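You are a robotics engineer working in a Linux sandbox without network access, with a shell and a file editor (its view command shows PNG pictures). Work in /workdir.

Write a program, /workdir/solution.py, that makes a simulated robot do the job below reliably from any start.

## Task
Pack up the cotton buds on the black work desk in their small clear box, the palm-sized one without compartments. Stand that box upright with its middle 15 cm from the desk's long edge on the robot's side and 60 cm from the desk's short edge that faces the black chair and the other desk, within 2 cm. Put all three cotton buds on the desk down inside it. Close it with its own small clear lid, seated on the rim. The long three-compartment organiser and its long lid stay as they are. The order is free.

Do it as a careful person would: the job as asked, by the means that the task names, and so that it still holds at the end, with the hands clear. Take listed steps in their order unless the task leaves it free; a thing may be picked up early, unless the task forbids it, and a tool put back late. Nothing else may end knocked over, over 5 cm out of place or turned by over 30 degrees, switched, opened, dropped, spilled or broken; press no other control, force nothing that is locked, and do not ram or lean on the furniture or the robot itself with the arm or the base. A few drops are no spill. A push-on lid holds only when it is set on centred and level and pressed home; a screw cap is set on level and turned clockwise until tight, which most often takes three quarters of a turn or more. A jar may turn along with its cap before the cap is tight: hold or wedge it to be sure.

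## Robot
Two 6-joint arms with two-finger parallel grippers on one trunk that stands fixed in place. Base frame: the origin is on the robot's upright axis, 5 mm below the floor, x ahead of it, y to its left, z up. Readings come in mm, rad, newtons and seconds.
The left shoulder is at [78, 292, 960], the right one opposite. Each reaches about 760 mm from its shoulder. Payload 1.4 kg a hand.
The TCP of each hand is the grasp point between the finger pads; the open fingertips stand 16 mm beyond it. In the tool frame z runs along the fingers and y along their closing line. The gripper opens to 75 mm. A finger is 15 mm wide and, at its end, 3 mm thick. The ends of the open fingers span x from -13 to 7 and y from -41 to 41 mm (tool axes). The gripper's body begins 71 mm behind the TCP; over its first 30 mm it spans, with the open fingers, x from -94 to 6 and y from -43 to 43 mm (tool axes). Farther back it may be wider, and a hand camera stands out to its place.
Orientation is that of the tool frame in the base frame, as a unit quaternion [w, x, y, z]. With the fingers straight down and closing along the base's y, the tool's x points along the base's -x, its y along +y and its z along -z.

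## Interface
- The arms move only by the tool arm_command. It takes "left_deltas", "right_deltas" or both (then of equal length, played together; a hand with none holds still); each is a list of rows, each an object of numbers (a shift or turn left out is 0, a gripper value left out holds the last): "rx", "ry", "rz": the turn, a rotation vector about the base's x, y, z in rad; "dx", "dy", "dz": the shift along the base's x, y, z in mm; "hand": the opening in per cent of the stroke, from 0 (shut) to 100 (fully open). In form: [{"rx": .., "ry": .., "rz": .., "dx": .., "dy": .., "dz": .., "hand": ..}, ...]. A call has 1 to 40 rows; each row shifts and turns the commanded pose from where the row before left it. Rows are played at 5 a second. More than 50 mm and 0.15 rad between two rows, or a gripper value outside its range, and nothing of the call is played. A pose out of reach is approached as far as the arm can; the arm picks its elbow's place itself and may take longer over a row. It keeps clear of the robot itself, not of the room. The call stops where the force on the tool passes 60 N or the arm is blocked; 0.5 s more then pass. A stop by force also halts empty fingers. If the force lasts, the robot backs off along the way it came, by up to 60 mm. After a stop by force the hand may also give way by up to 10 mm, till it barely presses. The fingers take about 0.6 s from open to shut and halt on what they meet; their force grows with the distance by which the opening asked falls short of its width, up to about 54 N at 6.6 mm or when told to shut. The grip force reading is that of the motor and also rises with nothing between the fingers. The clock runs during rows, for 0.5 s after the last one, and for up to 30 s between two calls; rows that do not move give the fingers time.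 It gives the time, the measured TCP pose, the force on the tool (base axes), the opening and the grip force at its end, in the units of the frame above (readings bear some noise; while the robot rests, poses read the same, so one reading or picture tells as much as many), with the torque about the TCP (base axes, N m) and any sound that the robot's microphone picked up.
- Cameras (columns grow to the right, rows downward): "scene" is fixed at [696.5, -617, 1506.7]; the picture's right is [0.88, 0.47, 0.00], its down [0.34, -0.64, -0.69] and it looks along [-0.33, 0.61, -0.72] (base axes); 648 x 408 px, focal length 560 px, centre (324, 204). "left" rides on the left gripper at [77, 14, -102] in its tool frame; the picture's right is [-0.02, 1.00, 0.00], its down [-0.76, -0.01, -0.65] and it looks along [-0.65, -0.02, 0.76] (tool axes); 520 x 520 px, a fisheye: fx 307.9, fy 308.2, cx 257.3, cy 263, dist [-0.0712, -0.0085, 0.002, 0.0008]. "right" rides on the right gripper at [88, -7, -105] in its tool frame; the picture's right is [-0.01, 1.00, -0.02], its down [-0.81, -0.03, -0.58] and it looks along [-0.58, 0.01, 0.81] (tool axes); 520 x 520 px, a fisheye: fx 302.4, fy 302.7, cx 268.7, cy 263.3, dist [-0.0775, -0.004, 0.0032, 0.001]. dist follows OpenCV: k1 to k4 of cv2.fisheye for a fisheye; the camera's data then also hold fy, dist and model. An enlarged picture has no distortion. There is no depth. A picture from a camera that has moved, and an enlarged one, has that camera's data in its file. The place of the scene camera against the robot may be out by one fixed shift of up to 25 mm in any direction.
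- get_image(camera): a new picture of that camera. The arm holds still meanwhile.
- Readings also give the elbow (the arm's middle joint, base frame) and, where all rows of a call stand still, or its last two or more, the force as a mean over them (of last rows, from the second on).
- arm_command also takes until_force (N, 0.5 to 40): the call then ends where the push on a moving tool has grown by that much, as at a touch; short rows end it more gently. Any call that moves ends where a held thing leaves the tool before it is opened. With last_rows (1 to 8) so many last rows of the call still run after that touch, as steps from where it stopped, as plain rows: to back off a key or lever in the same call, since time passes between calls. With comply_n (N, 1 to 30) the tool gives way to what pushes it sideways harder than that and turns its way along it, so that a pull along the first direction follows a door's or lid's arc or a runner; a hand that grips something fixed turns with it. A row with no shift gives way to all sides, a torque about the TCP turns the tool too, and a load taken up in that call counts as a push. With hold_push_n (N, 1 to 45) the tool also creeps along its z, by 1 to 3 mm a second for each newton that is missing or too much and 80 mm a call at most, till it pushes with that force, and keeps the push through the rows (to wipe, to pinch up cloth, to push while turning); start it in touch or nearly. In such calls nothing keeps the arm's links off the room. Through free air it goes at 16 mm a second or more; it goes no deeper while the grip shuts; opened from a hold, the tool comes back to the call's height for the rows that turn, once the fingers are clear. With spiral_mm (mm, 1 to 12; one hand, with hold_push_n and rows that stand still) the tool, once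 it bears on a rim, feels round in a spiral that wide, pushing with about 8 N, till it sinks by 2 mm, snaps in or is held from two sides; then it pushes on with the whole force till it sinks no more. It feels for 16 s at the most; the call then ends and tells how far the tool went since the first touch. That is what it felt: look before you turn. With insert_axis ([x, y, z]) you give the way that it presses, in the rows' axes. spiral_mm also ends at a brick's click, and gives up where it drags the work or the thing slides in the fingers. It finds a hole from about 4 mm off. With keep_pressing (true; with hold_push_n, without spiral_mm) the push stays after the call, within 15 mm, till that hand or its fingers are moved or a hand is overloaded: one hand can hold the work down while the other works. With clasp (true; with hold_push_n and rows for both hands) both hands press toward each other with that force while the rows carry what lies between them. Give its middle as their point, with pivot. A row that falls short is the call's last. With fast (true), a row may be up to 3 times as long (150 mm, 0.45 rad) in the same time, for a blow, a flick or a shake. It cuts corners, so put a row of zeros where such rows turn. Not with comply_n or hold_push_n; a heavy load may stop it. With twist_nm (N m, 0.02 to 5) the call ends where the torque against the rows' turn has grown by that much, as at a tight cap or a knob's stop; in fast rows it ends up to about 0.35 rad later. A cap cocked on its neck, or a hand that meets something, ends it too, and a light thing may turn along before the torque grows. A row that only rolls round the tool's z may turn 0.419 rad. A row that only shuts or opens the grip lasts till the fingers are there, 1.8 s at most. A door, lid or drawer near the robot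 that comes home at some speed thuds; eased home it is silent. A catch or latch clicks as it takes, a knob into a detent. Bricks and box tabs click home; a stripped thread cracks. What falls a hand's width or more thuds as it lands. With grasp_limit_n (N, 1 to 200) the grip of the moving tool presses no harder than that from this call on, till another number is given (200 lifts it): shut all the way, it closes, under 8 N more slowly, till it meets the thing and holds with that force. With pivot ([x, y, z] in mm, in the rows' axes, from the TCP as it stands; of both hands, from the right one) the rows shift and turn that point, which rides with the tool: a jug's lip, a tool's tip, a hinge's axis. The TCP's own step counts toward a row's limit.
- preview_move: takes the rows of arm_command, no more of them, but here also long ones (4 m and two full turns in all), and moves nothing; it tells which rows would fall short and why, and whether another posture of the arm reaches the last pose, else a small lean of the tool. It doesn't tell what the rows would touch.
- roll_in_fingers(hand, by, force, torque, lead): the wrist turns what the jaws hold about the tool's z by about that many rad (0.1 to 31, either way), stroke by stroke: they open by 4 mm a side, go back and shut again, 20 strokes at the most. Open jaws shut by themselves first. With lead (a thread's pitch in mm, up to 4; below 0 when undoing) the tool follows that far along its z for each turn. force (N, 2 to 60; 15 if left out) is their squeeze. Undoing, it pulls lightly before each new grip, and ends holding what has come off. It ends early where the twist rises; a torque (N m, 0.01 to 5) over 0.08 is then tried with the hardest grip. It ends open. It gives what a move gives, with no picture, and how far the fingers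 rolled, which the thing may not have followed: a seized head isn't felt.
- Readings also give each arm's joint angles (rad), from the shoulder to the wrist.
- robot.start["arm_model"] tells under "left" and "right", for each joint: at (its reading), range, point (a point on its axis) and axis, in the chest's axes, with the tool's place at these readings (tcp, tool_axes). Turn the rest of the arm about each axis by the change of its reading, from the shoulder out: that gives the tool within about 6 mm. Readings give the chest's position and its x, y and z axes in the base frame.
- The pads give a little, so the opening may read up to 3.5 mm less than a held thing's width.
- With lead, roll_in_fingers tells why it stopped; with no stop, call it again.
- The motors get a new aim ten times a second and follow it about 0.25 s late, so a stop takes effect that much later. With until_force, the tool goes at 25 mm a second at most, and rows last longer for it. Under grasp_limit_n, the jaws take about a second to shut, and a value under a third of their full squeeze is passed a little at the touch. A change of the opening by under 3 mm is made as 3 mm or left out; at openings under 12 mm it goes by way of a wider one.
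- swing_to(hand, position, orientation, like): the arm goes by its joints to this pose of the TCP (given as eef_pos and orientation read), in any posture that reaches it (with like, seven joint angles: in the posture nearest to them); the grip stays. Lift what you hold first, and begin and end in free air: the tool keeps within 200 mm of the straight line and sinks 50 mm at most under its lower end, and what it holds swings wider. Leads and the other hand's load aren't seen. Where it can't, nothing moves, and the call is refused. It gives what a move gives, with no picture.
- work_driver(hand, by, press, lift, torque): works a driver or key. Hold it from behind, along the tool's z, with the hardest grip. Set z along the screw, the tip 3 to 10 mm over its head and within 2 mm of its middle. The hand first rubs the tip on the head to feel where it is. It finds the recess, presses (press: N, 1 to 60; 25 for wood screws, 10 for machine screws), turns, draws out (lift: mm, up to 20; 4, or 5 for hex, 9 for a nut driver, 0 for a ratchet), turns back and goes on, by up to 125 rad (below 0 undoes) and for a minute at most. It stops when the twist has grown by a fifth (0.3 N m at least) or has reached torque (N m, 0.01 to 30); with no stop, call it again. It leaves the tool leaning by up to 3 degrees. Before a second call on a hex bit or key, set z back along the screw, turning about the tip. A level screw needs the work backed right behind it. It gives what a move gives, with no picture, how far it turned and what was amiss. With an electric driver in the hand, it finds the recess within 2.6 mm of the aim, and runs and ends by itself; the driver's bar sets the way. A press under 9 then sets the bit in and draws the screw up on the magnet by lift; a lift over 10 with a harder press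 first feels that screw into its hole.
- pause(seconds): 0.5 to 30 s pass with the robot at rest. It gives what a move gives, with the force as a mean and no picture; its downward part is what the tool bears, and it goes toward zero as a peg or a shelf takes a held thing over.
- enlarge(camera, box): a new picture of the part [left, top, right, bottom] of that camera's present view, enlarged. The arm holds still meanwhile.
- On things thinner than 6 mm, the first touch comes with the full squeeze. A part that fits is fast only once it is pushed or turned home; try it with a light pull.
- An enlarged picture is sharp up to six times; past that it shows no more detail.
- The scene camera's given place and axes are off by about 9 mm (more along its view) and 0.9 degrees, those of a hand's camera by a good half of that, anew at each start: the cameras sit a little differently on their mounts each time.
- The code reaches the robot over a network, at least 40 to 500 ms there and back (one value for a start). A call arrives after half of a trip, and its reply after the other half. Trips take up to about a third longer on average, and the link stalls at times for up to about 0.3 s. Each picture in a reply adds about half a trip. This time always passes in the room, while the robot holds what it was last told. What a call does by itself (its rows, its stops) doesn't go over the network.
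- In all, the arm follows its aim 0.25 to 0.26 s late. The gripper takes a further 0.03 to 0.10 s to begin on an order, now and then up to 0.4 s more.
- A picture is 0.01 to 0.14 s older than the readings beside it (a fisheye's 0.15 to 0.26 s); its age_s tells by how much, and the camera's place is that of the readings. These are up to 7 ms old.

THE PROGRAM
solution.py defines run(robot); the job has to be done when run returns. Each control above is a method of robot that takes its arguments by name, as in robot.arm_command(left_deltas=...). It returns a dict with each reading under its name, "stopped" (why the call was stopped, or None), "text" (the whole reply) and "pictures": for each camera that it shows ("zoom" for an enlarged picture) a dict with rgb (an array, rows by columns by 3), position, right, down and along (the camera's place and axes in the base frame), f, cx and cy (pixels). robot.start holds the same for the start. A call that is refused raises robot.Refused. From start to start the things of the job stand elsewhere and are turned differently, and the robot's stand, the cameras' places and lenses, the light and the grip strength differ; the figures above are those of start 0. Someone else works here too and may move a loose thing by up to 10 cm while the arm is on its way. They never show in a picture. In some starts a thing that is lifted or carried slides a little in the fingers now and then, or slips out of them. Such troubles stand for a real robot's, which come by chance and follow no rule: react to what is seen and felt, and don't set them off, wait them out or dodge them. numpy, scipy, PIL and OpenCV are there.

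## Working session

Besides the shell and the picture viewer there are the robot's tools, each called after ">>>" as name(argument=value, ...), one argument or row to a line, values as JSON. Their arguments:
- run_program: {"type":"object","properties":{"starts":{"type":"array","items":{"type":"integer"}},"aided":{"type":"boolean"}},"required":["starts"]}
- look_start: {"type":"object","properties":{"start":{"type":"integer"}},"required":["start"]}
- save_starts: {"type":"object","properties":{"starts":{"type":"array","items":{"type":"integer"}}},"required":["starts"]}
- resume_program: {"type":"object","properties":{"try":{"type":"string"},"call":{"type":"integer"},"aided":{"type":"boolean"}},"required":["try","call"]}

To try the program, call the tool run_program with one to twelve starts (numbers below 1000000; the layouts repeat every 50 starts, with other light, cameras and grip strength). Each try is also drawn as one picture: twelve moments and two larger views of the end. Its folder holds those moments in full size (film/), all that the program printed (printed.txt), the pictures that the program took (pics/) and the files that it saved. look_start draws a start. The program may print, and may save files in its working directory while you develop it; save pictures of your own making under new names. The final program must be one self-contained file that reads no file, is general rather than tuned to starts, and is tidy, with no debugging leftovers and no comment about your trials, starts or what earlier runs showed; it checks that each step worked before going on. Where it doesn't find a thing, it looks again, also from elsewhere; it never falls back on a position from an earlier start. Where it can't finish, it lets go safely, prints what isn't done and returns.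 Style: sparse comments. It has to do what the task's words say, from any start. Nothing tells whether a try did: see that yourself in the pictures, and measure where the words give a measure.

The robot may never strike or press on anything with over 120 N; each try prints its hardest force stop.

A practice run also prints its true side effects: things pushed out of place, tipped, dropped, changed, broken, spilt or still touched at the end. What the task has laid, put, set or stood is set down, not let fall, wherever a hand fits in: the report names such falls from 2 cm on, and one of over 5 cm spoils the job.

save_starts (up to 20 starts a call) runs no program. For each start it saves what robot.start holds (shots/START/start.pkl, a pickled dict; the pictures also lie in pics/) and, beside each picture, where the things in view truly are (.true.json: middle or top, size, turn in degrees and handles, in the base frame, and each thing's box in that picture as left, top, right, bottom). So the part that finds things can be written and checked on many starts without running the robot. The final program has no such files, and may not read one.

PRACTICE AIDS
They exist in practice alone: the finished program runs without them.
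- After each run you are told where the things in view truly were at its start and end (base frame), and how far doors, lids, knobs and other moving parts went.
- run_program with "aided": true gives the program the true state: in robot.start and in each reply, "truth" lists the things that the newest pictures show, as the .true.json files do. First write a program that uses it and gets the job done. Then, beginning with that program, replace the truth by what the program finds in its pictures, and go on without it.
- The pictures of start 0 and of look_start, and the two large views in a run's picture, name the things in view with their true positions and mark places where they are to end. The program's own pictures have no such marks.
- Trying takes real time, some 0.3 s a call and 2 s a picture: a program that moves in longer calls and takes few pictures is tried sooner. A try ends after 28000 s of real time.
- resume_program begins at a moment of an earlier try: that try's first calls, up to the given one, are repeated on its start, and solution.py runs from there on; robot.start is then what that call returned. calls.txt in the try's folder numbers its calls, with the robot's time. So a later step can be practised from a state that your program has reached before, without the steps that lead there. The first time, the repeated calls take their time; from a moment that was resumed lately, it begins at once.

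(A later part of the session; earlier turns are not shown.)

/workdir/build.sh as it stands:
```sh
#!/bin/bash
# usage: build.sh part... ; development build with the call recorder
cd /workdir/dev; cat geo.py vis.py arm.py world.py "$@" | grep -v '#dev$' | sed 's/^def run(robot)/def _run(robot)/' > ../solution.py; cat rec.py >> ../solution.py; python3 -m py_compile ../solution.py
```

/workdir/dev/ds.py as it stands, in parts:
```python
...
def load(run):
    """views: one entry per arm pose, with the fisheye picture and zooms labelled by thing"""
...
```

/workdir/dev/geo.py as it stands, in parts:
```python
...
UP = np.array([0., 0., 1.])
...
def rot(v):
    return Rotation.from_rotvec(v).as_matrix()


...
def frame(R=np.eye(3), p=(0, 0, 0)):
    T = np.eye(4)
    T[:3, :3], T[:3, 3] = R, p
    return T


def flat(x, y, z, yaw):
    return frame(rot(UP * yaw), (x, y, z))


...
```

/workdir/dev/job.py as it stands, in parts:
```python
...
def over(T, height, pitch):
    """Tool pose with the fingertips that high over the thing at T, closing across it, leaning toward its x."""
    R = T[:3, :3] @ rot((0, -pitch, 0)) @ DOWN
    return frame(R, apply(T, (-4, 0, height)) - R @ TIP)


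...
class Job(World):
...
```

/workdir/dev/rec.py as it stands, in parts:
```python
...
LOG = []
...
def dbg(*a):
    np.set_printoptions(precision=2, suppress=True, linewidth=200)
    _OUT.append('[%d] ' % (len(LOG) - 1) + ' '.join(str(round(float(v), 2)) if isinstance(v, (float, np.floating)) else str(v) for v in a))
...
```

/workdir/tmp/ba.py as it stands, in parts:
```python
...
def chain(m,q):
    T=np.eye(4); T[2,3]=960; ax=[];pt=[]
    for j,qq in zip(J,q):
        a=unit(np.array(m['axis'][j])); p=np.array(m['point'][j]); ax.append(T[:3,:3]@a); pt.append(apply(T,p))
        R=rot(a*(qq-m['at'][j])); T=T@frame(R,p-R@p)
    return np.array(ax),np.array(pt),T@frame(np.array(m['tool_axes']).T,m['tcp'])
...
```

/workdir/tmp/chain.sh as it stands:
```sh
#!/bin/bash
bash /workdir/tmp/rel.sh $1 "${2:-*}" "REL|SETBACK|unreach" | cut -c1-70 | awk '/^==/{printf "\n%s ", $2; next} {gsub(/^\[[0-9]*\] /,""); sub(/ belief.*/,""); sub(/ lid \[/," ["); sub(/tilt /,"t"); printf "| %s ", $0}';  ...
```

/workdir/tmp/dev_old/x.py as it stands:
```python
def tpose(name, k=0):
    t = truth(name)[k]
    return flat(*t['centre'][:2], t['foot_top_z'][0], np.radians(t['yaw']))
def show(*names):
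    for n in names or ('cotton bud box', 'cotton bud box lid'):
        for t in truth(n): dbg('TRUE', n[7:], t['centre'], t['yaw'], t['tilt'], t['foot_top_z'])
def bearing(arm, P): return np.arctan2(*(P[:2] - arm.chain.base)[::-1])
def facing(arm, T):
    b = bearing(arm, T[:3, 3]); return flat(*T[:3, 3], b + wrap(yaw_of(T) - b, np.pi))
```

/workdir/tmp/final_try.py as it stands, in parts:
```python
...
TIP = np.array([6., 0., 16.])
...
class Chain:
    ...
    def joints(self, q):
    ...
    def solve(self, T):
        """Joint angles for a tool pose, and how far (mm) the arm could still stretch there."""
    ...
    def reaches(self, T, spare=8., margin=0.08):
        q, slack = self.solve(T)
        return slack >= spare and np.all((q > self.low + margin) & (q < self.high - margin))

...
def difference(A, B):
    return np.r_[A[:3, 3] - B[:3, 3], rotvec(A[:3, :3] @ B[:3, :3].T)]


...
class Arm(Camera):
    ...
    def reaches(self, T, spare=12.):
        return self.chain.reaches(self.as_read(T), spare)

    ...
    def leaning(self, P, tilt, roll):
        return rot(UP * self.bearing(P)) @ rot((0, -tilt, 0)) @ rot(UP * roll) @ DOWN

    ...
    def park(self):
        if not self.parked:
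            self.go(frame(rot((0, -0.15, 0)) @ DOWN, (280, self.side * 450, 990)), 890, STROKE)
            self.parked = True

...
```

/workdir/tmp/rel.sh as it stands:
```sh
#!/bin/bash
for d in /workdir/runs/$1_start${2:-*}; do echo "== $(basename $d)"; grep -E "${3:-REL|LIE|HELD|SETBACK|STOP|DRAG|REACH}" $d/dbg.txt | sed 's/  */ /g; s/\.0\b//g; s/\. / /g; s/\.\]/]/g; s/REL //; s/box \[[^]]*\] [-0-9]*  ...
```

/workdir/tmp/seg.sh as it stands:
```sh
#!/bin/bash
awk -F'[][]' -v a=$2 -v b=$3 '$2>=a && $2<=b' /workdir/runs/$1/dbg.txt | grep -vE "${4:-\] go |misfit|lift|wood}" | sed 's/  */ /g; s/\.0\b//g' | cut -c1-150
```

>>> run_program(
  starts=[21,71,121,171,51,101,109,111,115,116,117,118],
  aided=true,
)

```text
start 21: the program ran to its end; ended at 628 s after 236 calls; force stops 0; side effects: none; picture: runs/058_start21/film.png
truly, at the start (base frame, mm): cotton bud box middle [442.0, -271.0, 768.0], turned -5.0 degrees; work desk top [699.0, 34.0, 758.0], turned -93.0 degrees; cotton bud middle [409.0, 229.0, 760.0], turned 145.0 degrees; cotton bud middle [368.0, -177.0, 760.0], turned -118.0 degrees; cotton bud middle [576.0, 229.0, 760.0], turned 117.0 degrees; cotton bud box lid middle [631.0, 31.0, 762.0], turned -153.0 degrees; nail sticker sheet middle [689.0, -331.0, 758.0], its own corners [[664.0, -376.0, 758.0], [725.0, -367.0, 758.0], [714.0, -286.0, 758.0], [653.0, -295.0, 758.0]], 100% lying open
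truly, at the end (base frame, mm): cotton bud box middle [493.0, 35.0, 768.0], turned -4.0 degrees; work desk top [699.0, 34.0, 758.0], turned -93.0 degrees; cotton bud middle [488.0, 27.0, 764.0], turned 176.0 degrees; cotton bud middle [490.0, 49.0, 764.0], turned 175.0 degrees; cotton bud middle [489.0, 39.0, 764.0], turned 174.0 degrees; cotton bud box lid middle [493.0, 34.0, 777.0], turned 176.0 degrees; sixty second key middle [682.0, 490.0, 848.0], slid to -0.0 (shut 0.0, open 2.0); practice tile middle [639.0, 346.0, 763.0], turned -40.0 degrees; thirty second key middle [687.0, 573.0, 848.0], slid to -0.0 (shut 0.0, open 2.0)
truly, parts that move: sixty second key slides from 0 (shut) to 2 (open) mm: -0 at the start, -0 to -0 on the way, -0 at the end; thirty second key slides from 0 (shut) to 2 (open) mm: -0 at the start, -0 to -0 on the way, -0 at the end
VERDICT goal [ 0. -3.] buds 3 lid [ 0. -1.  9.] 0 setbacks 0 sets 1 presses 1

start 71: the program ran to its end; ended at 653 s after 267 calls; force stops 0; side effects: none; picture: runs/058_start71/film.png
truly, at the start (base frame, mm): cotton bud box middle [442.0, -271.0, 768.0], turned -5.0 degrees; work desk top [699.0, 34.0, 758.0], turned -93.0 degrees; cotton bud middle [409.0, 229.0, 760.0], turned 145.0 degrees; cotton bud middle [368.0, -177.0, 760.0], turned -118.0 degrees; cotton bud middle [576.0, 229.0, 760.0], turned 117.0 degrees; cotton bud box lid middle [631.0, 31.0, 762.0], turned -153.0 degrees
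truly, at the end (base frame, mm): cotton bud box middle [492.0, 31.0, 768.0], turned 3.0 degrees; work desk top [699.0, 34.0, 758.0], turned -93.0 degrees; cotton bud middle [488.0, 19.0, 764.0], turned -176.0 degrees; cotton bud middle [487.0, 49.0, 764.0], turned -177.0 degrees; cotton bud middle [487.0, 43.0, 764.0], turned -177.0 degrees; cotton bud box lid middle [492.0, 31.0, 777.0], turned -176.0 degrees; sixty second key middle [682.0, 490.0, 848.0], slid to -0.0 (shut 0.0, open 2.0); practice tile middle [639.0, 346.0, 763.0], turned -40.0 degrees; thirty second key middle [687.0, 573.0, 848.0], slid to -0.0 (shut 0.0, open 2.0)
truly, parts that move: sixty second key slides from 0 (shut) to 2 (open) mm: -0 at the start, -0 to -0 on the way, -0 at the end; thirty second key slides from 0 (shut) to 2 (open) mm: -0 at the start, -0 to -0 on the way, -0 at the end
VERDICT goal [-1. -7.] buds 3 lid [0. 0. 9.] 0 setbacks 0 sets 1 presses 1

start 121: the program ran to its end; ended at 588 s after 243 calls; force stops 0; side effects: none; picture: runs/058_start121/film.png
truly, at the start (base frame, mm): cotton bud box middle [442.0, -271.0, 768.0], turned -5.0 degrees; work desk top [699.0, 34.0, 758.0], turned -93.0 degrees; cotton bud middle [409.0, 229.0, 760.0], turned 145.0 degrees; cotton bud middle [368.0, -177.0, 760.0], turned -118.0 degrees; cotton bud middle [576.0, 229.0, 760.0], turned 117.0 degrees; cotton bud box lid middle [631.0, 31.0, 762.0], turned -153.0 degrees
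truly, at the end (base frame, mm): cotton bud box middle [487.0, 36.0, 768.0], turned -3.0 degrees; work desk top [699.0, 34.0, 758.0], turned -93.0 degrees; cotton bud middle [482.0, 30.0, 764.0], turned 178.0 degrees; cotton bud middle [483.0, 49.0, 764.0], turned 178.0 degrees; cotton bud middle [483.0, 42.0, 764.0], turned 178.0 degrees; cotton bud box lid middle [487.0, 36.0, 777.0], turned 177.0 degrees; sixty second key middle [682.0, 490.0, 848.0], slid to -0.0 (shut 0.0, open 2.0); practice tile middle [639.0, 346.0, 763.0], turned -40.0 degrees; thirty second key middle [687.0, 573.0, 848.0], slid to -0.0 (shut 0.0, open 2.0)
truly, parts that move: sixty second key slides from 0 (shut) to 2 (open) mm: -0 at the start, -0 to -0 on the way, -0 at the end; thirty second key slides from 0 (shut) to 2 (open) mm: -0 at the start, -0 to -0 on the way, -0 at the end
VERDICT goal [-6. -2.] buds 3 lid [0. 0. 9.] 0 setbacks 0 sets 1 presses 1

start 171: the program ran to its end; ended at 729 s after 275 calls; force stops 0; side effects: none; picture: runs/058_start171/film.png
truly, at the start (base frame, mm): cotton bud box middle [442.0, -271.0, 768.0], turned -5.0 degrees; work desk top [699.0, 34.0, 758.0], turned -93.0 degrees; cotton bud middle [409.0, 229.0, 760.0], turned 145.0 degrees; cotton bud middle [368.0, -177.0, 760.0], turned -118.0 degrees; cotton bud middle [576.0, 229.0, 760.0], turned 117.0 degrees; cotton bud box lid middle [631.0, 31.0, 762.0], turned -153.0 degrees; nail sticker sheet middle [689.0, -331.0, 758.0], its own corners [[664.0, -376.0, 758.0], [725.0, -367.0, 758.0], [714.0, -286.0, 758.0], [653.0, -295.0, 758.0]], 100% lying open
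truly, at the end (base frame, mm): cotton bud box middle [493.0, 35.0, 768.0], turned -6.0 degrees; work desk top [699.0, 34.0, 758.0], turned -93.0 degrees; cotton bud middle [487.0, 15.0, 764.0], turned 176.0 degrees; cotton bud middle [490.0, 46.0, 764.0], turned 176.0 degrees; cotton bud middle [488.0, 34.0, 764.0], turned 176.0 degrees; cotton bud box lid middle [493.0, 35.0, 777.0], turned 174.0 degrees; sixty second key middle [682.0, 490.0, 848.0], slid to -0.0 (shut 0.0, open 2.0); practice tile middle [639.0, 346.0, 763.0], turned -40.0 degrees; thirty second key middle [687.0, 573.0, 848.0], slid to -0.0 (shut 0.0, open 2.0)
truly, parts that move: sixty second key slides from 0 (shut) to 2 (open) mm: -0 at the start, -0 to -0 on the way, -0 at the end; thirty second key slides from 0 (shut) to 2 (open) mm: -0 at the start, -0 to -0 on the way, -0 at the end
VERDICT goal [ 0. -3.] buds 3 lid [0. 0. 9.] 0 setbacks 0 sets 1 presses 1

start 51: the program ran to its end; ended at 664 s after 262 calls; force stops 0; side effects: none; picture: runs/058_start51/film.png
truly, at the start (base frame, mm): cotton bud box middle [401.0, -124.0, 768.0], turned -3.0 degrees; work desk top [652.0, 47.0, 758.0], turned -91.0 degrees; cotton bud middle [428.0, 196.0, 760.0], turned -139.0 degrees; cotton bud middle [357.0, -3.0, 760.0], turned 64.0 degrees; cotton bud middle [586.0, 70.0, 760.0], turned 91.0 degrees; cotton bud box lid middle [582.0, -150.0, 763.0], turned 29.0 degrees; practice tile middle [559.0, 397.0, 763.0], turned -18.0 degrees
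truly, at the end (base frame, mm): cotton bud box middle [443.0, 36.0, 768.0], turned -19.0 degrees; work desk top [652.0, 47.0, 758.0], turned -91.0 degrees; cotton bud middle [442.0, 20.0, 764.0], turned 164.0 degrees; cotton bud middle [449.0, 42.0, 764.0], turned -19.0 degrees; cotton bud middle [446.0, 31.0, 764.0], turned 161.0 degrees; cotton bud box lid middle [443.0, 36.0, 778.0], turned -19.0 degrees; practice tile middle [559.0, 397.0, 763.0], turned -18.0 degrees; sixty second key middle [616.0, 502.0, 848.0], slid to -0.0 (shut 0.0, open 2.0); thirty second key middle [617.0, 586.0, 848.0], slid to -0.0 (shut 0.0, open 2.0); nail lamp middle [651.0, 544.0, 803.0], turned -91.0 degrees
truly, parts that move: sixty second key slides from 0 (shut) to 2 (open) mm: -0 at the start, -0 to -0 on the way, -0 at the end; thirty second key slides from 0 (shut) to 2 (open) mm: -0 at the start, -0 to -0 on the way, -0 at the end
VERDICT goal [-3. -8.] buds 3 lid [ 0.  0. 10.] 0 setbacks 3 sets 1 presses 1

start 101: the program ran to its end; ended at 708 s after 275 calls; force stops 0; side effects: none; picture: runs/058_start101/film.png
truly, at the start (base frame, mm): cotton bud box middle [401.0, -124.0, 768.0], turned -3.0 degrees; work desk top [652.0, 47.0, 758.0], turned -91.0 degrees; cotton bud middle [428.0, 196.0, 760.0], turned -139.0 degrees; cotton bud middle [357.0, -3.0, 760.0], turned 64.0 degrees; cotton bud middle [586.0, 70.0, 760.0], turned 91.0 degrees; cotton bud box lid middle [582.0, -150.0, 763.0], turned 29.0 degrees; practice tile middle [559.0, 397.0, 763.0], turned -18.0 degrees; nail sticker sheet middle [658.0, -317.0, 759.0], its own corners [[635.0, -363.0, 758.0], [696.0, -352.0, 758.0], [681.0, -271.0, 758.0], [620.0, -283.0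, 758.0]], 100% lying open
truly, at the end (base frame, mm): cotton bud box middle [443.0, 37.0, 768.0], turned -19.0 degrees; work desk top [652.0, 47.0, 758.0], turned -91.0 degrees; cotton bud middle [433.0, 21.0, 764.0], turned 161.0 degrees; cotton bud middle [442.0, 49.0, 764.0], turned -19.0 degrees; cotton bud middle [437.0, 34.0, 764.0], turned 161.0 degrees; cotton bud box lid middle [443.0, 36.0, 778.0], turned -19.0 degrees; practice tile middle [559.0, 397.0, 763.0], turned -18.0 degrees; sixty second key middle [616.0, 502.0, 848.0], slid to -0.0 (shut 0.0, open 2.0); thirty second key middle [617.0, 586.0, 848.0], slid to -0.0 (shut 0.0, open 2.0); nail lamp middle [651.0, 544.0, 803.0], turned -91.0 degrees
truly, parts that move: sixty second key slides from 0 (shut) to 2 (open) mm: -0 at the start, -0 to -0 on the way, -0 at the end; thirty second key slides from 0 (shut) to 2 (open) mm: -0 at the start, -0 to -0 on the way, -0 at the end
VERDICT goal [-3. -7.] buds 3 lid [ 0. -1. 10.] 0 setbacks 3 sets 1 presses 1

start 109: the program ran to its end; ended at 818 s after 310 calls; force stops 0; side effects: none; picture: runs/058_start109/film.png
truly, at the start (base frame, mm): cotton bud box middle [376.0, -143.0, 758.0], turned -1.0 degrees; work desk top [652.0, 134.0, 748.0], turned -86.0 degrees; cotton bud middle [318.0, 172.0, 750.0], turned -79.0 degrees; cotton bud middle [338.0, 47.0, 750.0], turned 167.0 degrees; cotton bud middle [386.0, 287.0, 750.0], turned -75.0 degrees; cotton bud box lid middle [616.0, -107.0, 752.0], turned 23.0 degrees; nail sticker sheet middle [684.0, -229.0, 749.0], its own corners [[665.0, -277.0, 748.0], [725.0, -261.0, 748.0], [704.0, -182.0, 748.0], [644.0, -197.0, 748.0]], 100% lying open
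truly, at the end (base frame, mm): cotton bud box middle [445.0, 109.0, 758.0], turned 6.0 degrees; work desk top [652.0, 134.0, 748.0], turned -86.0 degrees; cotton bud middle [444.0, 88.0, 754.0], turned 7.0 degrees; cotton bud middle [441.0, 115.0, 754.0], turned -176.0 degrees; cotton bud middle [442.0, 97.0, 754.0], turned 6.0 degrees; cotton bud box lid middle [445.0, 110.0, 767.0], turned 6.0 degrees; sixty second key middle [582.0, 585.0, 838.0], slid to -0.0 (shut 0.0, open 2.0); thirty second key middle [576.0, 669.0, 838.0], slid to -0.0 (shut 0.0, open 2.0); practice tile middle [610.0, 432.0, 753.0], turned 49.0 degrees; nail lamp middle [613.0, 629.0, 793.0], turned -86.0 degrees
truly, parts that move: sixty second key slides from 0 (shut) to 2 (open) mm: -0 at the start, -0 to -0 on the way, -0 at the end; thirty second key slides from 0 (shut) to 2 (open) mm: -0 at the start, -0 to -0 on the way, -0 at the end
VERDICT goal [-2. -4.] buds 3 lid [0. 1. 9.] 0 setbacks 4 sets 3 presses 1

start 111: the program ran to its end; ended at 559 s after 236 calls; force stops 1, the hardest at 60 N; side effects: none; picture: runs/058_start111/film.png
truly, at the start (base frame, mm): cotton bud box middle [520.0, -109.0, 770.0], turned -4.0 degrees; work desk top [716.0, 99.0, 760.0], turned -88.0 degrees; cotton bud middle [403.0, 184.0, 762.0], turned 33.0 degrees; cotton bud middle [418.0, 4.0, 762.0], turned -152.0 degrees; cotton bud middle [473.0, 293.0, 762.0], turned 95.0 degrees; cotton bud box lid middle [632.0, 102.0, 764.0], turned 156.0 degrees; practice tile middle [624.0, 423.0, 765.0], turned 42.0 degrees
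truly, at the end (base frame, mm): cotton bud box middle [518.0, 82.0, 770.0], turned 5.0 degrees; work desk top [716.0, 99.0, 760.0], turned -88.0 degrees; cotton bud middle [514.0, 75.0, 766.0], turned 5.0 degrees; cotton bud middle [513.0, 98.0, 766.0], turned -175.0 degrees; cotton bud middle [513.0, 87.0, 766.0], turned -175.0 degrees; cotton bud box lid middle [518.0, 82.0, 779.0], turned -175.0 degrees; practice tile middle [624.0, 423.0, 765.0], turned 42.0 degrees; sixty second key middle [662.0, 552.0, 850.0], slid to -0.0 (shut 0.0, open 2.0); thirty second key middle [659.0, 636.0, 850.0], slid to -0.0 (shut 0.0, open 2.0)
truly, parts that move: sixty second key slides from 0 (shut) to 2 (open) mm: -0 at the start, -0 to -0 on the way, -0 at the end; thirty second key slides from 0 (shut) to 2 (open) mm: -0 at the start, -0 to -0 on the way, -0 at the end
VERDICT goal [ 8. -3.] buds 3 lid [0. 0. 9.] 0 setbacks 0 sets 1 presses 1

start 115: the program ran to its end; ended at 596 s after 247 calls; force stops 0; side effects: none; picture: runs/058_start115/film.png
truly, at the start (base frame, mm): cotton bud box middle [457.0, -186.0, 753.0], turned 7.0 degrees; work desk top [646.0, 149.0, 743.0], turned -86.0 degrees; cotton bud middle [426.0, 228.0, 745.0], turned -56.0 degrees; cotton bud middle [307.0, 52.0, 745.0], turned 101.0 degrees; cotton bud middle [634.0, 253.0, 745.0], turned 102.0 degrees; cotton bud box lid middle [533.0, 9.0, 748.0], turned 26.0 degrees; practice tile middle [574.0, 449.0, 748.0], turned 21.0 degrees; pink bead pouch middle [731.0, 78.0, 746.0]
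truly, at the end (base frame, mm): cotton bud box middle [441.0, 127.0, 753.0], turned 5.0 degrees; work desk top [646.0, 149.0, 743.0], turned -86.0 degrees; cotton bud middle [439.0, 117.0, 749.0], turned 5.0 degrees; cotton bud middle [435.0, 146.0, 749.0], turned 3.0 degrees; cotton bud middle [436.0, 129.0, 749.0], turned -176.0 degrees; cotton bud box lid middle [441.0, 127.0, 763.0], turned 5.0 degrees; sixty second key middle [574.0, 599.0, 833.0], slid to -0.0 (shut 0.0, open 2.0); practice tile middle [574.0, 449.0, 748.0], turned 21.0 degrees; thirty second key middle [568.0, 683.0, 833.0], slid to -0.0 (shut 0.0, open 2.0); nail lamp middle [605.0, 644.0, 788.0], turned -86.0 degrees
truly, parts that move: sixty second key slides from 0 (shut) to 2 (open) mm: -0 at the start, -0 to -0 on the way, -0 at the end; thirty second key slides from 0 (shut) to 2 (open) mm: -0 at the start, -0 to -0 on the way, -0 at the end
VERDICT goal [ 0. -1.] buds 3 lid [ 0.  0. 10.] 0 setbacks 2 sets 1 presses 1

start 116: the program ran to its end; ended at 835 s after 311 calls; force stops 0; side effects: none; picture: runs/058_start116/film.png
truly, at the start (base frame, mm): cotton bud box middle [462.0, -169.0, 769.0], turned -1.0 degrees; work desk top [697.0, 145.0, 759.0], turned -86.0 degrees; cotton bud middle [403.0, 328.0, 761.0], turned 38.0 degrees; cotton bud middle [376.0, 91.0, 761.0], turned -75.0 degrees; cotton bud middle [608.0, 137.0, 761.0], turned 154.0 degrees; cotton bud box lid middle [524.0, -73.0, 764.0], turned 94.0 degrees
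truly, at the end (base frame, mm): cotton bud box middle [494.0, 119.0, 769.0], turned 6.0 degrees; work desk top [697.0, 145.0, 759.0], turned -86.0 degrees; cotton bud middle [489.0, 118.0, 765.0], turned 9.0 degrees; cotton bud middle [492.0, 94.0, 765.0], turned 7.0 degrees; cotton bud middle [490.0, 111.0, 765.0], turned -173.0 degrees; cotton bud box lid middle [494.0, 119.0, 779.0], turned 6.0 degrees; sixty second key middle [625.0, 595.0, 849.0], slid to -0.0 (shut 0.0, open 2.0); practice tile middle [612.0, 443.0, 764.0], turned -18.0 degrees; thirty second key middle [618.0, 679.0, 849.0], slid to -0.0 (shut 0.0, open 2.0)
truly, parts that move: sixty second key slides from 0 (shut) to 2 (open) mm: -0 at the start, -0 to -0 on the way, -0 at the end; thirty second key slides from 0 (shut) to 2 (open) mm: -0 at the start, -0 to -0 on the way, -0 at the end
VERDICT goal [ 2. -5.] buds 3 lid [ 0.  0. 10.] 0 setbacks 2 sets 1 presses 1

start 117: the program ran to its end; ended at 900 s after 326 calls; force stops 0; side effects: none; picture: runs/058_start117/film.png
truly, at the start (base frame, mm): cotton bud box middle [405.0, -206.0, 759.0], turned 1.0 degrees; work desk top [639.0, 141.0, 749.0], turned -84.0 degrees; cotton bud middle [408.0, 309.0, 751.0], turned -114.0 degrees; cotton bud middle [353.0, -100.0, 751.0], turned -76.0 degrees; cotton bud middle [559.0, 142.0, 751.0], turned -9.0 degrees; cotton bud box lid middle [589.0, 38.0, 753.0], turned 153.0 degrees
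truly, at the end (base frame, mm): cotton bud box middle [438.0, 111.0, 759.0], turned 54.0 degrees; work desk top [639.0, 141.0, 749.0], turned -84.0 degrees; cotton bud middle [452.0, 106.0, 755.0], turned -134.0 degrees; cotton bud middle [428.0, 123.0, 755.0], turned -126.0 degrees; cotton bud middle [437.0, 117.0, 755.0], turned 54.0 degrees; cotton bud box lid middle [438.0, 111.0, 768.0], turned -126.0 degrees; sixty second key middle [551.0, 589.0, 839.0], slid to -0.0 (shut 0.0, open 2.0); thirty second key middle [543.0, 672.0, 839.0], slid to -0.0 (shut 0.0, open 2.0); nail lamp middle [581.0, 634.0, 794.0], turned -84.0 degrees; practice tile middle [606.0, 466.0, 754.0], turned 2.0 degrees
truly, parts that move: sixty second key slides from 0 (shut) to 2 (open) mm: -0 at the start, -0 to -0 on the way, -0 at the end; thirty second key slides from 0 (shut) to 2 (open) mm: -0 at the start, -0 to -0 on the way, -0 at the end
VERDICT goal [ 3. -2.] buds 3 lid [0. 0. 9.] 0 setbacks 2 sets 1 presses 3

start 118: the program ran to its end; ended at 651 s after 237 calls; force stops 0; side effects: none; picture: runs/058_start118/film.png
truly, at the start (base frame, mm): cotton bud box middle [422.0, 20.0, 769.0], turned 8.0 degrees; work desk top [708.0, 151.0, 759.0], turned -86.0 degrees; cotton bud middle [408.0, 299.0, 761.0], turned 129.0 degrees; cotton bud middle [375.0, 103.0, 761.0], turned 116.0 degrees; cotton bud middle [541.0, 387.0, 761.0], turned 0.0 degrees; cotton bud box lid middle [485.0, -90.0, 764.0], turned 141.0 degrees; practice tile middle [636.0, 441.0, 764.0], turned 54.0 degrees
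truly, at the end (base frame, mm): cotton bud box middle [505.0, 123.0, 769.0], turned 1.0 degrees; work desk top [708.0, 151.0, 759.0], turned -86.0 degrees; cotton bud middle [501.0, 128.0, 765.0], turned -179.0 degrees; cotton bud middle [501.0, 106.0, 765.0], turned -180.0 degrees; cotton bud middle [502.0, 117.0, 765.0], turned 2.0 degrees; cotton bud box lid middle [505.0, 123.0, 779.0], turned -179.0 degrees; sixty second key middle [635.0, 601.0, 849.0], slid to -0.0 (shut 0.0, open 2.0); practice tile middle [636.0, 441.0, 764.0], turned 54.0 degrees
truly, parts that move: sixty second key slides from 0 (shut) to 2 (open) mm: -0 at the start, -0 to -0 on the way, -0 at the end; thirty second key slides from 0 (shut) to 2 (open) mm: -0 at the start, -0 to -0 on the way, -0 at the end
VERDICT goal [ 2. -7.] buds 3 lid [ 0.  0. 10.] 0 setbacks 0 sets 1 presses 1
```

```bash
cd /workdir; bash tmp/chain.sh 058 | cut -c1-900; grep -h SETBACK runs/058_*/dbg.txt; python3 - <<'EOF'
import pickle,re
L=pickle.load(open('/workdir/runs/058_start21/log.pkl','rb'))
print(L[-5][2]['text'])
for i,(n,k,r) in enumerate(L):
    for l in r['text'].split('\n'):
        if re.search('sound|click|thud|heard',l): print(i,l[:200])
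EOF
python3 dev/final.py; python3 -m py_compile solution.py; wc -l solution.py
```

```text
058_start101 | FREE [-3 -4 14] 1 t6 [14 35] | NUDGE [-4 0 12] 0 t3 [15 30] | SETBACK a pose was out of reach | SETBACK a pose was out of reach | SETBACK the box was moved | TIPPED [ 7 -3 10] 1 t54 [12 97] | PUSHED [ 7 -2 11] 1 t54 [11 96] | PUSHED [ 7 -3 10] 1 t54 [11 96] | PUSHED [ 7 -3 10] 1 t54 [11 95] | PUSHED [ 7 -3 11] 1 t53 [11 94] | PUSHED [ 7 -3 10] 2 t53 [11 93] | PUSHED [0 0 9] 0 t0 [15 24] | FREED [ 0 0 10] 0 t0 [15 24] | PRESSED [ 1 0 10] 0 t0 [15 24] 
058_start109 | FREE [-4 -4 14] -1 t6 [14 34] | NUDGE [-5 0 12] 0 t3 [14 29] | SETBACK a pose was out of reach | SETBACK a pose was out of reach | FREE [-4 -4 14] 0 t6 [14 34] | NUDGE [-5 0 12] 0 t3 [14 29] | SETBACK a pose was out of reach | SETBACK a pose was out of reach | FREE [-3 -4 14] 0 t6 [14 34] | NUDGE [-4 0 12] 0 t3 [15 29] | NUDGE [ 0 1 11] 0 t1 [15 26] | PRESSED [0 0 9] 0 t0 [15 24] 
058_start111 | FREE [195 98 -25] -25 t0 [-19 -10] | NUDGE [-3 4 14] 0 t6 [14 34] | NUDGE [ 0 0 11] 0 t3 [15 28] | PRESSED [ 0 0 11] 0 t3 [15 28] 
058_start115 | SETBACK stopped in row 5 (left hand): the held thing left the to | FREE [-6 5 14] -1 t6 [14 35] | NUDGE [-6 -1 12] 0 t3 [15 29] | SETBACK a pose was out of reach | NUDGE [ 1 0 12] 0 t2 [15 28] | PRESSED [ 0 0 10] 0 t0 [15 24] 
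058_start116 | SETBACK the fingers missed the lid | FREE [-6 -4 14] 0 t6 [14 35] | NUDGE [-10 7 14] 7 t6 [14 34] | NUDGE [-20 -19 13] -18 t7 [13 34] | NUDGE [ -1 -26 13] -17 t11 [12 34] | SETBACK stopped in row 8 (right hand): the held thing left the t | NUDGE [-10 0 12] 0 t4 [15 30] | NUDGE [ 0 1 11] 0 t1 [15 26] | PRESSED [ 1 0 10] 0 t0 [15 24] 
058_start117 | SETBACK a bud was moved | FREE [-2 5 14] 0 t6 [14 34] | NUDGE [-4 0 12] 0 t3 [14 29] | NUDGE [-3 -1 12] -1 t3 [14 29] | PRESSED [-3 0 12] 0 t3 [14 29] | NUDGE [-3 0 12] -1 t3 [14 29] | PRESSED [-3 0 12] 0 t3 [14 29] | SETBACK the box was moved | TIPPED [5 6 9] -1 t55 [10 93] | PUSHED [5 7 9] -1 t55 [10 93] | PUSHED [6 8 8] -1 t55 [ 9 92] | PUSHED [6 8 6] 0 t56 [ 7 91] | PUSHED [5 7 5] 0 t56 [ 5 89] | PUSHED [5 7 5] 0 t56 [ 5 89] | PUSHED [5 7 5] 0 t56 [ 5 89] | PUSHED [5 7 5] 0 t56 [ 5 89] | PUSHED [5 7 5] 0 t56 [ 5 89] | PUSHED [5 6 5] 0 t56 [ 5 89] | FREED [0 0 9] 0 t0 [15 24] | PRESSED [0 0 9] 0 t0 [15 24] 
058_start118 | FREE [-4 -3 15] 1 t6 [14 35] | NUDGE [-4 1 12] 0 t3 [15 30] | NUDGE [ 0 0 11] 0 t2 [15 27] | PRESSED [ 0 0 11] 0 t2 [15 27] 
058_start121 | FREE [-5 2 14] 0 t6 [14 34] | NUDGE [-5 -1 12] 0 t3 [14 29] | NUDGE [ 1 0 12] 0 t2 [16 28] | PRESSED [0 0 9] 0 t0 [15 24] 
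058_start171 | FREE [-5 4 14] 0 t6 [14 34] | NUDGE [-12 -17 13] -5 t7 [12 34] | NUDGE [-15 1 11] 0 t4 [13 29] | NUDGE [ 0 0 11] 0 t2 [15 27] | PRESSED [0 0 9] 0 t0 [15 24] 
058_start21 | FREE [-2 3 14] 0 t6 [14 34] | NUDGE [-3 0 12] 0 t3 [14 29] | NUDGE [ 0 -1 12] 0 t2 [16 27] | PRESSED [ 1 -1 9] 0 t0 [15 24] 
058_start51 | FREE [-3 -3 14] 0 t6 [14 35] | NUDGE [-4 0 12] 1 t3 [15 30] | SETBACK a pose was out of reach | SETBACK a pose was out of reach | SETBACK the box was moved | TIPPED [ 8 -3 10] 1 t54 [11 96] | PUSHED [ 8 -3 10] 1 t55 [10 96] | PUSHED [ 8 -2 10] 1 t55 [10 96] | PUSHED [ 9 -3 7] 1 t55 [ 8 93] | PUSHED [ 8 -3 5] 0 t55 [ 5 90] | PUSHED [ 8 -3 5] 0 t55 [ 5 89] | PUSHED [ 8 -3 5] 0 t56 [ 5 89] | PUSHED [ 8 -3 5] 0 t55 [ 5 89] | PUSHED [ 8 -3 5] 0 t55 [ 5 89] | PUSHED [ 8 -3 6] 0 t55 [ 5 89] | FREED [ 0 0 10] 0 t1 [15 25] | PRESSED [ 0 -1 10] 0 t0 [15 24] 
058_start71 | FREE [-3 6 14] 0 t6 [13 34] | NUDGE [-5 1 14] 0 t5 [15 34] | NUDGE [-5 0 12] 0 t3 [14 29] | NUDGE [ 1 0 11] 0 t2 [15 27] | PRESSED [ 1 -1 9] 0 t0 [15 24] 
[178] SETBACK a pose was out of reach
[187] SETBACK a pose was out of reach
[204] SETBACK the box was moved
[188] SETBACK a pose was out of reach
[197] SETBACK a pose was out of reach
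[232] SETBACK a pose was out of reach
[241] SETBACK a pose was out of reach
[102] SETBACK stopped in row 5 (left hand): the held thing left the tool; the commanded pose is now the measured one
[199] SETBACK a pose was out of reach
[149] SETBACK the fingers missed the lid
[247] SETBACK stopped in row 8 (right hand): the held thing left the tool; the commanded pose is now the measured one
[152] SETBACK a bud was moved
[251] SETBACK the box was moved
[166] SETBACK a pose was out of reach
[175] SETBACK a pose was out of reach
[191] SETBACK the box was moved
t: 612.7
left_eef_pos: [499.5, 43.1, 830.6]
left_orientation: [0.003, -0.483, 0.875, -0.018]
left_contact_force: [2.7, -1.8, -0.7]
left_wrist_torque: [0.02, 0.03, 0.06]
left_grip_width: 0.0
left_gripper_force: 43.7
left_joint angles: [0.438, 1.08, 0.0, 0.787, 1.243, 1.553, 1.447]
left_elbow: [288.9, 193.2, 1084.0]
right_eef_pos: [282.9, -452.3, 990.8]
right_orientation: [0.072, 0.002, 0.997, 0.005]
right_contact_force: [2.8, -0.4, 1.9]
right_wrist_torque: [0.03, 0.08, -0.03]
right_grip_width: 74.8
right_gripper_force: 0.0
right_joint angles: [-0.565, 0.024, 0.0, 1.742, 1.257, 1.485, -0.557]
right_elbow: [82.0, -314.0, 1224.1]
left joints allow a turn about the tool's z of: [0.349, -0.524]
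chest position: [0.1, -0.1, 960.0]
chest axes: [[1.0, 0.0, 0.0], [0.0, 1.0, 0.0], [0.0, 0.0, 1.0]]
1481 solution.py
```

```bash
cd /workdir; bash tmp/seg.sh 058_start101 168 206; grep -h REACH runs/058_*/dbg.txt
```

```text
[169] REL NUDGE box [363, 36] 3 lid [-4. 0. 12.] 0 tilt 3 [15. 30.] belief [-1. 4.]
[171] fit 0.88 0.55
[171] fit 0.35 0.33
[171] fit 0 0.57
[171] fit 0.99 0.82
[171] fit 0.34 0.34
[171] fit 0 0.82
[171] see right lid 0.82 [-0.31 -3.44] [17.87 0.14 -3.34]
[171] moved 1.2
[173] fit 0.88 0.52
[173] fit 0.35 0.32
[173] fit 0 0.56
[173] fit 0.99 0.78
[173] fit 0.4 0.36
[173] fit 0 0.78
[173] see right lid 0.78 [-0.03 0.28] [18.35 0.3 -3.32]
[173] moved 1.2
[175] fit 0.94 0.6
[175] fit 0 0.6
[175] fit 0.97 0.73
[175] fit 0 0.73
[175] see right lid 0.73 [-0.58 -1.32] [18.15 -1.03 -2.98]
[175] moved 1.2
[177] fit 0.96 0.56
[177] fit 0 0.47
[177] fit 0.99 0.8
[177] fit 0 0.8
[177] see right lid 0.8 [0.27 0.09] [18.26 0.17 -3.32]
[177] moved 1.2
[177] LIE 5.89 18.26 [-3.3 -0.36 56.9 ]
[178] REACH right hand out of reach, approached as far as the arm can: row 16 (row 16: the arm would meet the robot's body; short by 7 mm and 0.14 rad
[178] SETBACK a pose was out of reach
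[180] fit 0.88 0.54
[180] fit 0.34 0.33
[180] fit 0 0.56
[180] fit 0.99 0.85
[180] fit 0.27 0.33
[180] fit 0 0.85
[180] see right lid 0.85 [0.45 1. ] [17.99 0.16 -3.31]
[180] moved 1.2
[182] fit 0.88 0.53
[182] fit 0.34 0.32
[182] fit 0 0.56
[182] fit 0.99 0.77
[182] fit 0 0.77
[182] see right lid 0.77 [ 0.17 -0.07] [18.01 0.26 -3.34]
[182] moved 1.2
[184] fit 0.94 0.61
[184] fit 0 0.61
[184] fit 0.98 0.74
[184] fit 0 0.74
[184] see right lid 0.74 [-0.79 -1.4 ] [18.53 -0.49 -3.15]
[184] moved 1.2
[186] fit 0.97 0.63
[186] fit 0.37 0.34
[186] fit 0 0.46
[186] fit 0.99 0.8
[186] fit 0 0.8
[186] see right lid 0.8 [-0.12 0.64] [18.37 0.2 -3.18]
[186] moved 1.2
[186] LIE 5.83 18.37 [-3.17 -0.37 56.91]
[187] REACH right hand out of reach, approached as far as the arm can: row 16 (row 16: the arm would meet the robot's body; short by 7 mm and 0.14 rad
[187] SETBACK a pose was out of reach
[189] fit 0.88 0.56
[189] fit 0.38 0.36
[189] fit 0 0.58
[189] fit 0.98 0.85
[189] fit 0.34 0.37
[189] fit 0 0.85
[189] see right lid 0.85 [0.88 0.62] [18.11 0.11 -3.41]
[189] moved 1.2
[191] fit 0.89 0.54
[191] fit 0.35 0.32
[191] fit 0 0.56
[191] fit 0.99 0.78
[191] fit 0 0.78
[191] see right lid 0.78 [-0.03 0.04] [17.94 0.21 -3.26]
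[191] moved 1.2
[193] fit 0.93 0.59
[193] fit 0 0.59
[193] fit 0.98 0.74
[193] fit 0 0.74
[193] see right lid 0.74 [-0.78 -1.28] [18.9 -0.66 -3.28]
[193] moved 1.2
[195] fit 0.97 0.63
[195] fit 0 0.5
[195] fit 0.99 0.82
[195] fit 0 0.82
[195] see right lid 0.82 [0.06 0.94] [18.25 0.18 -3.27]
[195] moved 1.2
[195] LIE 5.67 18.25 [-3.25 -0.36 56.91]
[201] TAKE lid right 0.1 66.6 [-1.05 -1.23 14.1 ] [-0.8 -0.3 1.2]
[204] fit 0 0.16
[204] see right box NOT
[204] SETBACK the box was moved
[178] REACH right hand out of reach, approached as far as the arm can: row 16 (row 16: the arm would meet the robot's body; short by 7.0 mm and 0.14 rad)
[187] REACH right hand out of reach, approached as far as the arm can: row 16 (row 16: the arm would meet the robot's body; short by 7.0 mm and 0.14 rad)
[188] REACH right hand out of reach, approached as far as the arm can: row 18 (row 18: the arm would meet the robot's body; short by 6.0 mm and 0.122 rad)
[197] REACH right hand out of reach, approached as far as the arm can: row 18 (row 18: the arm would meet the robot's body; short by 6.0 mm and 0.105 rad)
[232] REACH right hand out of reach, approached as far as the arm can: row 17 (row 17: the arm would meet the robot's body; short by 7.0 mm and 0.122 rad)
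[241] REACH right hand out of reach, approached as far as the arm can: row 17 (row 17: the arm would meet the robot's body; short by 8.0 mm and 0.14 rad)
[276] REACH right hand out of reach, approached as far as the arm can: row 16 (row 16: the arm would meet the robot's body; short by 3.0 mm and 0.052 rad)
[199] REACH left hand out of reach, approached as far as the arm can: row 9 (row 9: the arm would meet the robot's body; short by 6.0 mm and 0.035 rad)
[208] REACH left hand out of reach, approached as far as the arm can: row 9 (row 9: the arm would meet the robot's body; short by 5.0 mm and 0.035 rad)
[166] REACH right hand out of reach, approached as far as the arm can: row 16 (row 16: the arm would meet the robot's body; short by 7.0 mm and 0.122 rad)
[175] REACH right hand out of reach, approached as far as the arm can: row 16 (row 16: the arm would meet the robot's body; short by 7.0 mm and 0.122 rad)
```

```bash
cd /workdir; cat > dev/e27.py <<'EOF'
def _run(robot):
    job = Job(robot)
    out = []
    for arm in job.arms:
        arm.park()
    for arm in job.arms:
        for yaw, y, z, pitch in product((0, 0.6, -0.6), (-200, -100, 0, 100, 200), (760, 830), (0.1, 0.4)):
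            side = -np.array([np.cos(yaw), np.sin(yaw), 0])
            poses = []
            for x in range(330, 150, -10):
                P = np.array([x, y, z], float)
                across = arm.facing(flat(*P, np.arctan2(side[0], -side[1])))
                R = rot(0.25 * np.cross(UP, side)) @ over(across, 0, pitch)[:3, :3]
                T = frame(R, P - R @ TIP)
                if arm.chain.reaches(T) and (not poses or np.linalg.norm(difference(T, poses[-1])[3:]) < 0.3): poses.append(T)
            if not poses: continue
            aim = arm.aim
            rows = list(arm.rows(poses)); arm.aim = aim
            try: r = robot.preview_move(**{arm.name + '_deltas': rows})
            except robot.Refused as e:
                dbg('refused', e); continue
            LOG.pop()
            out.append((arm.name, yaw, y, z, pitch, poses, [arm.chain.joints(arm.chain.solve(T)[0])[1] for T in poses], r['text']))
    import pickle; pickle.dump(out, open('prev.pkl', 'wb'))
    print(out[5][-1]); print(out[20][-1])
EOF
./build.sh x.py job.py e27.py
```

```text
(no output)
```

>>> run_program(
  starts=[1],
  aided=true,
)

```text
start 1: the program ran to its end; ended at 22 s after 116 calls; force stops 0; side effects: none; picture: runs/059_start1/film.png
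truly, at the start (base frame, mm): cotton bud box middle [401.0, -124.0, 768.0], turned -3.0 degrees; work desk top [652.0, 47.0, 758.0], turned -91.0 degrees; cotton bud middle [428.0, 196.0, 760.0], turned -139.0 degrees; cotton bud middle [357.0, -3.0, 760.0], turned 64.0 degrees; cotton bud middle [586.0, 70.0, 760.0], turned 91.0 degrees; cotton bud box lid middle [582.0, -150.0, 763.0], turned 29.0 degrees; nail sticker sheet middle [658.0, -317.0, 759.0], its own corners [[635.0, -363.0, 758.0], [696.0, -352.0, 758.0], [681.0, -271.0, 758.0], [620.0, -283.0, 758.0]], 100% lying open; practice tile middle [559.0, 397.0, 763.0], turned -18.0 degrees
truly, at the end (base frame, mm): cotton bud box middle [401.0, -124.0, 768.0], turned -3.0 degrees; work desk top [652.0, 47.0, 758.0], turned -91.0 degrees; cotton bud middle [428.0, 196.0, 760.0], turned -139.0 degrees; cotton bud middle [357.0, -3.0, 760.0], turned 64.0 degrees; cotton bud middle [586.0, 70.0, 760.0], turned 91.0 degrees; cotton bud box lid middle [582.0, -150.0, 763.0], turned 29.0 degrees; practice tile middle [559.0, 397.0, 763.0], turned -18.0 degrees; sixty second key middle [616.0, 502.0, 848.0], slid to -0.0 (shut 0.0, open 2.0); thirty second key middle [617.0, 586.0, 848.0], slid to -0.0 (shut 0.0, open 2.0); nail lamp middle [651.0, 544.0, 803.0], turned -91.0 degrees
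truly, parts that move: sixty second key slides from 0 (shut) to 2 (open) mm: -0 at the start, -0 to -0 on the way, -0 at the end; thirty second key slides from 0 (shut) to 2 (open) mm: -0 at the start, -0 to -0 on the way, -0 at the end
left hand would fall short: row 13, 14, 15, 16, 17, 18 (row 13: the arm would meet the robot's body; short by 12.0 mm and 0.0 rad; no clear posture reaches the last pose from here)
left hand would fall short: row 8, 9, 10, 11, 12, 13, 14 (row 8: the arm would meet the robot's body; short by 4.0 mm and 0.0 rad; no clear posture reaches the last pose from here)
```

```bash
cd /workdir; python3 - <<'EOF'
import pickle,re,numpy as np
np.set_printoptions(precision=0,suppress=True,linewidth=200)
O=pickle.load(open('runs/059_start1/prev.pkl','rb'))
for name,yaw,y,z,pitch,poses,pts,text in O:
    if name!='right' or pitch>0.2 and yaw!=0: continue
    m=re.search(r'fall short: row ([\d, ]+)',text)
    if not m: print(name,yaw,y,z,pitch,'ok to',poses[-1][:3,3]); continue
    rows=[int(x) for x in m.group(1).replace(',',' ').split()]
    k=rows[0]-1
    print(name,yaw,y,z,pitch,'tcp',poses[k][:3,3],'elbow',pts[k][2],'w1',pts[k][3],'w2',pts[k][4], re.search(r'\(row \d+: ([^;]*); short by ([\d.]+)',text).groups()[1] if 'body' in text else text[:150])
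EOF
```

```text
right 0 -200 760 0.1 tcp [ 236. -196.  776.] elbow [  83. -278. 1224.] w1 [ 181. -181. 1012.] w2 [ 221. -142.  950.] 9.0
right 0 -200 760 0.4 tcp [ 246. -201.  777.] elbow [  59. -301. 1223.] w1 [ 178. -238. 1010.] w2 [ 236. -208.  957.] 4.0
right 0 -200 830 0.1 tcp [ 216. -196.  846.] elbow [  21. -346. 1212.] w1 [ 162. -182. 1083.] w2 [ 199. -139. 1020.] 4.0
right 0 -200 830 0.4 tcp [ 216. -201.  847.] elbow [ -44. -369. 1180.] w1 [ 148. -242. 1079.] w2 [ 204. -205. 1028.] 5.0
right 0 -100 760 0.1 tcp [236. -96. 776.] elbow [ 109. -216. 1212.] w1 [ 186.  -82. 1013.] w2 [213. -35. 949.] 9.0
right 0 -100 760 0.4 tcp [ 246. -101.  777.] elbow [  98. -254. 1221.] w1 [ 183. -150. 1008.] w2 [226. -98. 959.] 4.0
right 0 -100 830 0.1 tcp [216. -96. 846.] elbow [  75. -270. 1224.] w1 [ 167.  -82. 1083.] w2 [ 191.  -34. 1019.] 4.0
right 0 -100 830 0.4 tcp [ 216. -101.  847.] elbow [  42. -328. 1219.] w1 [ 156. -153. 1078.] w2 [ 193.  -95. 1029.] 5.0
right 0 0 760 0.1 tcp [236.   4. 776.] elbow [ 120. -153. 1185.] w1 [ 189.   19. 1013.] w2 [208.  68. 948.] 9.0
right 0 0 760 0.4 tcp [246.  -1. 777.] elbow [ 115. -194. 1205.] w1 [ 188.  -54. 1008.] w2 [220.   6. 959.] 4.0
right 0 0 830 0.1 tcp [216.   4. 846.] elbow [  98. -190. 1206.] w1 [ 170.   19. 1083.] w2 [ 186.   68. 1018.] 4.0
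right 0 0 830 0.4 tcp [216.  -1. 847.] elbow [  82. -247. 1221.] w1 [ 161.  -55. 1078.] w2 [ 187.    8. 1029.] 5.0
right 0 100 760 0.1 tcp [236. 104. 776.] elbow [ 125.  -92. 1135.] w1 [ 190.  119. 1013.] w2 [205. 169. 947.] 9.0
right 0 100 760 0.4 tcp [246.  99. 777.] elbow [ 124. -134. 1172.] w1 [ 192.   44. 1008.] w2 [216. 108. 959.] 4.0
right 0 100 830 0.1 tcp [216. 104. 846.] elbow [ 110. -113. 1159.] w1 [ 171.  120. 1084.] w2 [ 184.  169. 1017.] 4.0
right 0 100 830 0.4 tcp [216.  99. 847.] elbow [ 100. -169. 1197.] w1 [ 164.   44. 1078.] w2 [ 184.  109. 1029.] 5.0
right 0 200 760 0.1 tcp [156. 204. 776.] elbow [  88.  -28. 1034.] w1 [ 113.  222. 1014.] w2 [118. 271. 946.] 273.0
right 0 200 760 0.4 tcp [246. 199. 777.] elbow [ 128.  -75. 1114.] w1 [ 194.  144. 1008.] w2 [214. 209. 959.] 5.0
right 0 200 830 0.4 tcp [216. 199. 847.] elbow [ 109.  -94. 1141.] w1 [ 166.  144. 1078.] w2 [ 182.  210. 1029.] 5.0
right 0.6 -200 760 0.1 tcp [ 229. -206.  776.] elbow [  60. -300. 1223.] w1 [ 191. -258. 1012.] w2 [ 246. -240.  951.] 5.0
right 0.6 -200 830 0.1 tcp [ 209. -206.  846.] elbow [ -42. -338. 1190.] w1 [ 172. -259. 1082.] w2 [ 226. -239. 1021.] 5.0
right 0.6 -100 760 0.1 tcp [274. -99. 776.] elbow [ 117. -231. 1215.] w1 [ 212. -115. 1012.] w2 [248. -70. 951.] 4.0
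right 0.6 -100 830 0.1 tcp [224. -99. 846.] elbow [  61. -298. 1223.] w1 [ 164. -117. 1082.] w2 [ 193.  -67. 1021.] 4.0
right 0.6 0 760 0.1 tcp [274.   1. 776.] elbow [ 130. -172. 1192.] w1 [ 215.  -17. 1012.] w2 [242.  33. 951.] 4.0
right 0.6 0 830 0.1 tcp [224.   1. 846.] elbow [  91. -218. 1215.] w1 [ 167.  -18. 1082.] w2 [ 188.   36. 1021.] 4.0
right 0.6 100 760 0.1 tcp [274. 101. 776.] elbow [ 137. -113. 1151.] w1 [ 217.   82. 1012.] w2 [239. 135. 951.] 4.0
right 0.6 100 830 0.1 tcp [224. 101. 846.] elbow [ 105. -141. 1181.] w1 [ 169.   82. 1082.] w2 [ 185.  137. 1021.] 4.0
right 0.6 200 760 0.1 tcp [274. 201. 776.] elbow [ 142.  -52. 1067.] w1 [ 218.  182. 1012.] w2 [236. 236. 951.] 4.0
right 0.6 200 830 0.1 tcp [224. 201. 846.] elbow [ 114.  -63. 1101.] w1 [ 170.  182. 1082.] w2 [ 183.  237. 1020.] 4.0
right -0.6 -200 760 0.1 tcp [ 229. -194.  776.] elbow [ 102. -258. 1221.] w1 [ 202. -156. 1014.] w2 [ 237. -120.  946.] 5.0
right -0.6 -200 830 0.1 tcp [ 209. -194.  846.] elbow [  46. -316. 1221.] w1 [ 184. -155. 1084.] w2 [ 215. -118. 1016.] 5.0
right -0.6 -100 760 0.1 tcp [229. -94. 776.] elbow [ 122. -196. 1204.] w1 [ 207.  -53. 1014.] w2 [230. -14. 944.] 5.0
right -0.6 -100 830 0.1 tcp [209. -94. 846.] elbow [  90. -242. 1220.] w1 [ 187.  -52. 1084.] w2 [ 208.  -13. 1013.] 5.0
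right -0.6 0 760 0.1 tcp [229.   6. 776.] elbow [ 131. -134. 1170.] w1 [ 208.   49. 1014.] w2 [225.  88. 943.] 5.0
right -0.6 0 830 0.1 tcp [209.   6. 846.] elbow [ 110. -164. 1193.] w1 [ 189.   50. 1085.] w2 [ 203.   89. 1012.] 6.0
right -0.6 100 760 0.1 tcp [229. 106. 776.] elbow [ 135.  -73. 1107.] w1 [ 209.  150. 1015.] w2 [222. 190. 942.] 5.0
right -0.6 100 830 0.1 tcp [209. 106. 846.] elbow [ 121.  -87. 1131.] w1 [ 189.  151. 1085.] w2 [ 201.  190. 1011.] 5.0
```

```bash
cd /workdir; cat > dev/e27.py <<'EOF'
def _run(robot):
    job = Job(robot)
    out = []
    rng = np.random.default_rng(0)
    for arm in job.arms:
        arm.park()
    for arm in job.arms:
        for _ in range(250):
            y, z = rng.uniform(-100, 480) * arm.side, rng.choice([755, 755, 790, 830, 880, 950])
            R = arm.leaning(np.array([300, y]), rng.uniform(0, 0.7) ** 2, rng.uniform(-2, 2)) @ rot((rng.uniform(-.3, .3), 0, 0))
            poses = [frame(R, np.array([x, y, z], float) - R @ TIP) for x in range(420, 110, -8)]
            ok = [arm.chain.reaches(T) for T in poses] + [False]
            if not any(ok): continue
            a = ok.index(True); poses = poses[a:ok.index(False, a)]
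            aim = arm.aim
            rows = list(arm.rows(poses)); arm.aim = aim
            try: r = robot.preview_move(**{arm.name + '_deltas': rows})
            except robot.Refused as e:
                dbg('refused', e); continue
            LOG.pop()
            out.append((arm.name, poses, r['text'], arm.mount))
    import pickle; pickle.dump(out, open('prev.pkl', 'wb'))
EOF
./build.sh x.py job.py e27.py
```

```text
(no output)
```

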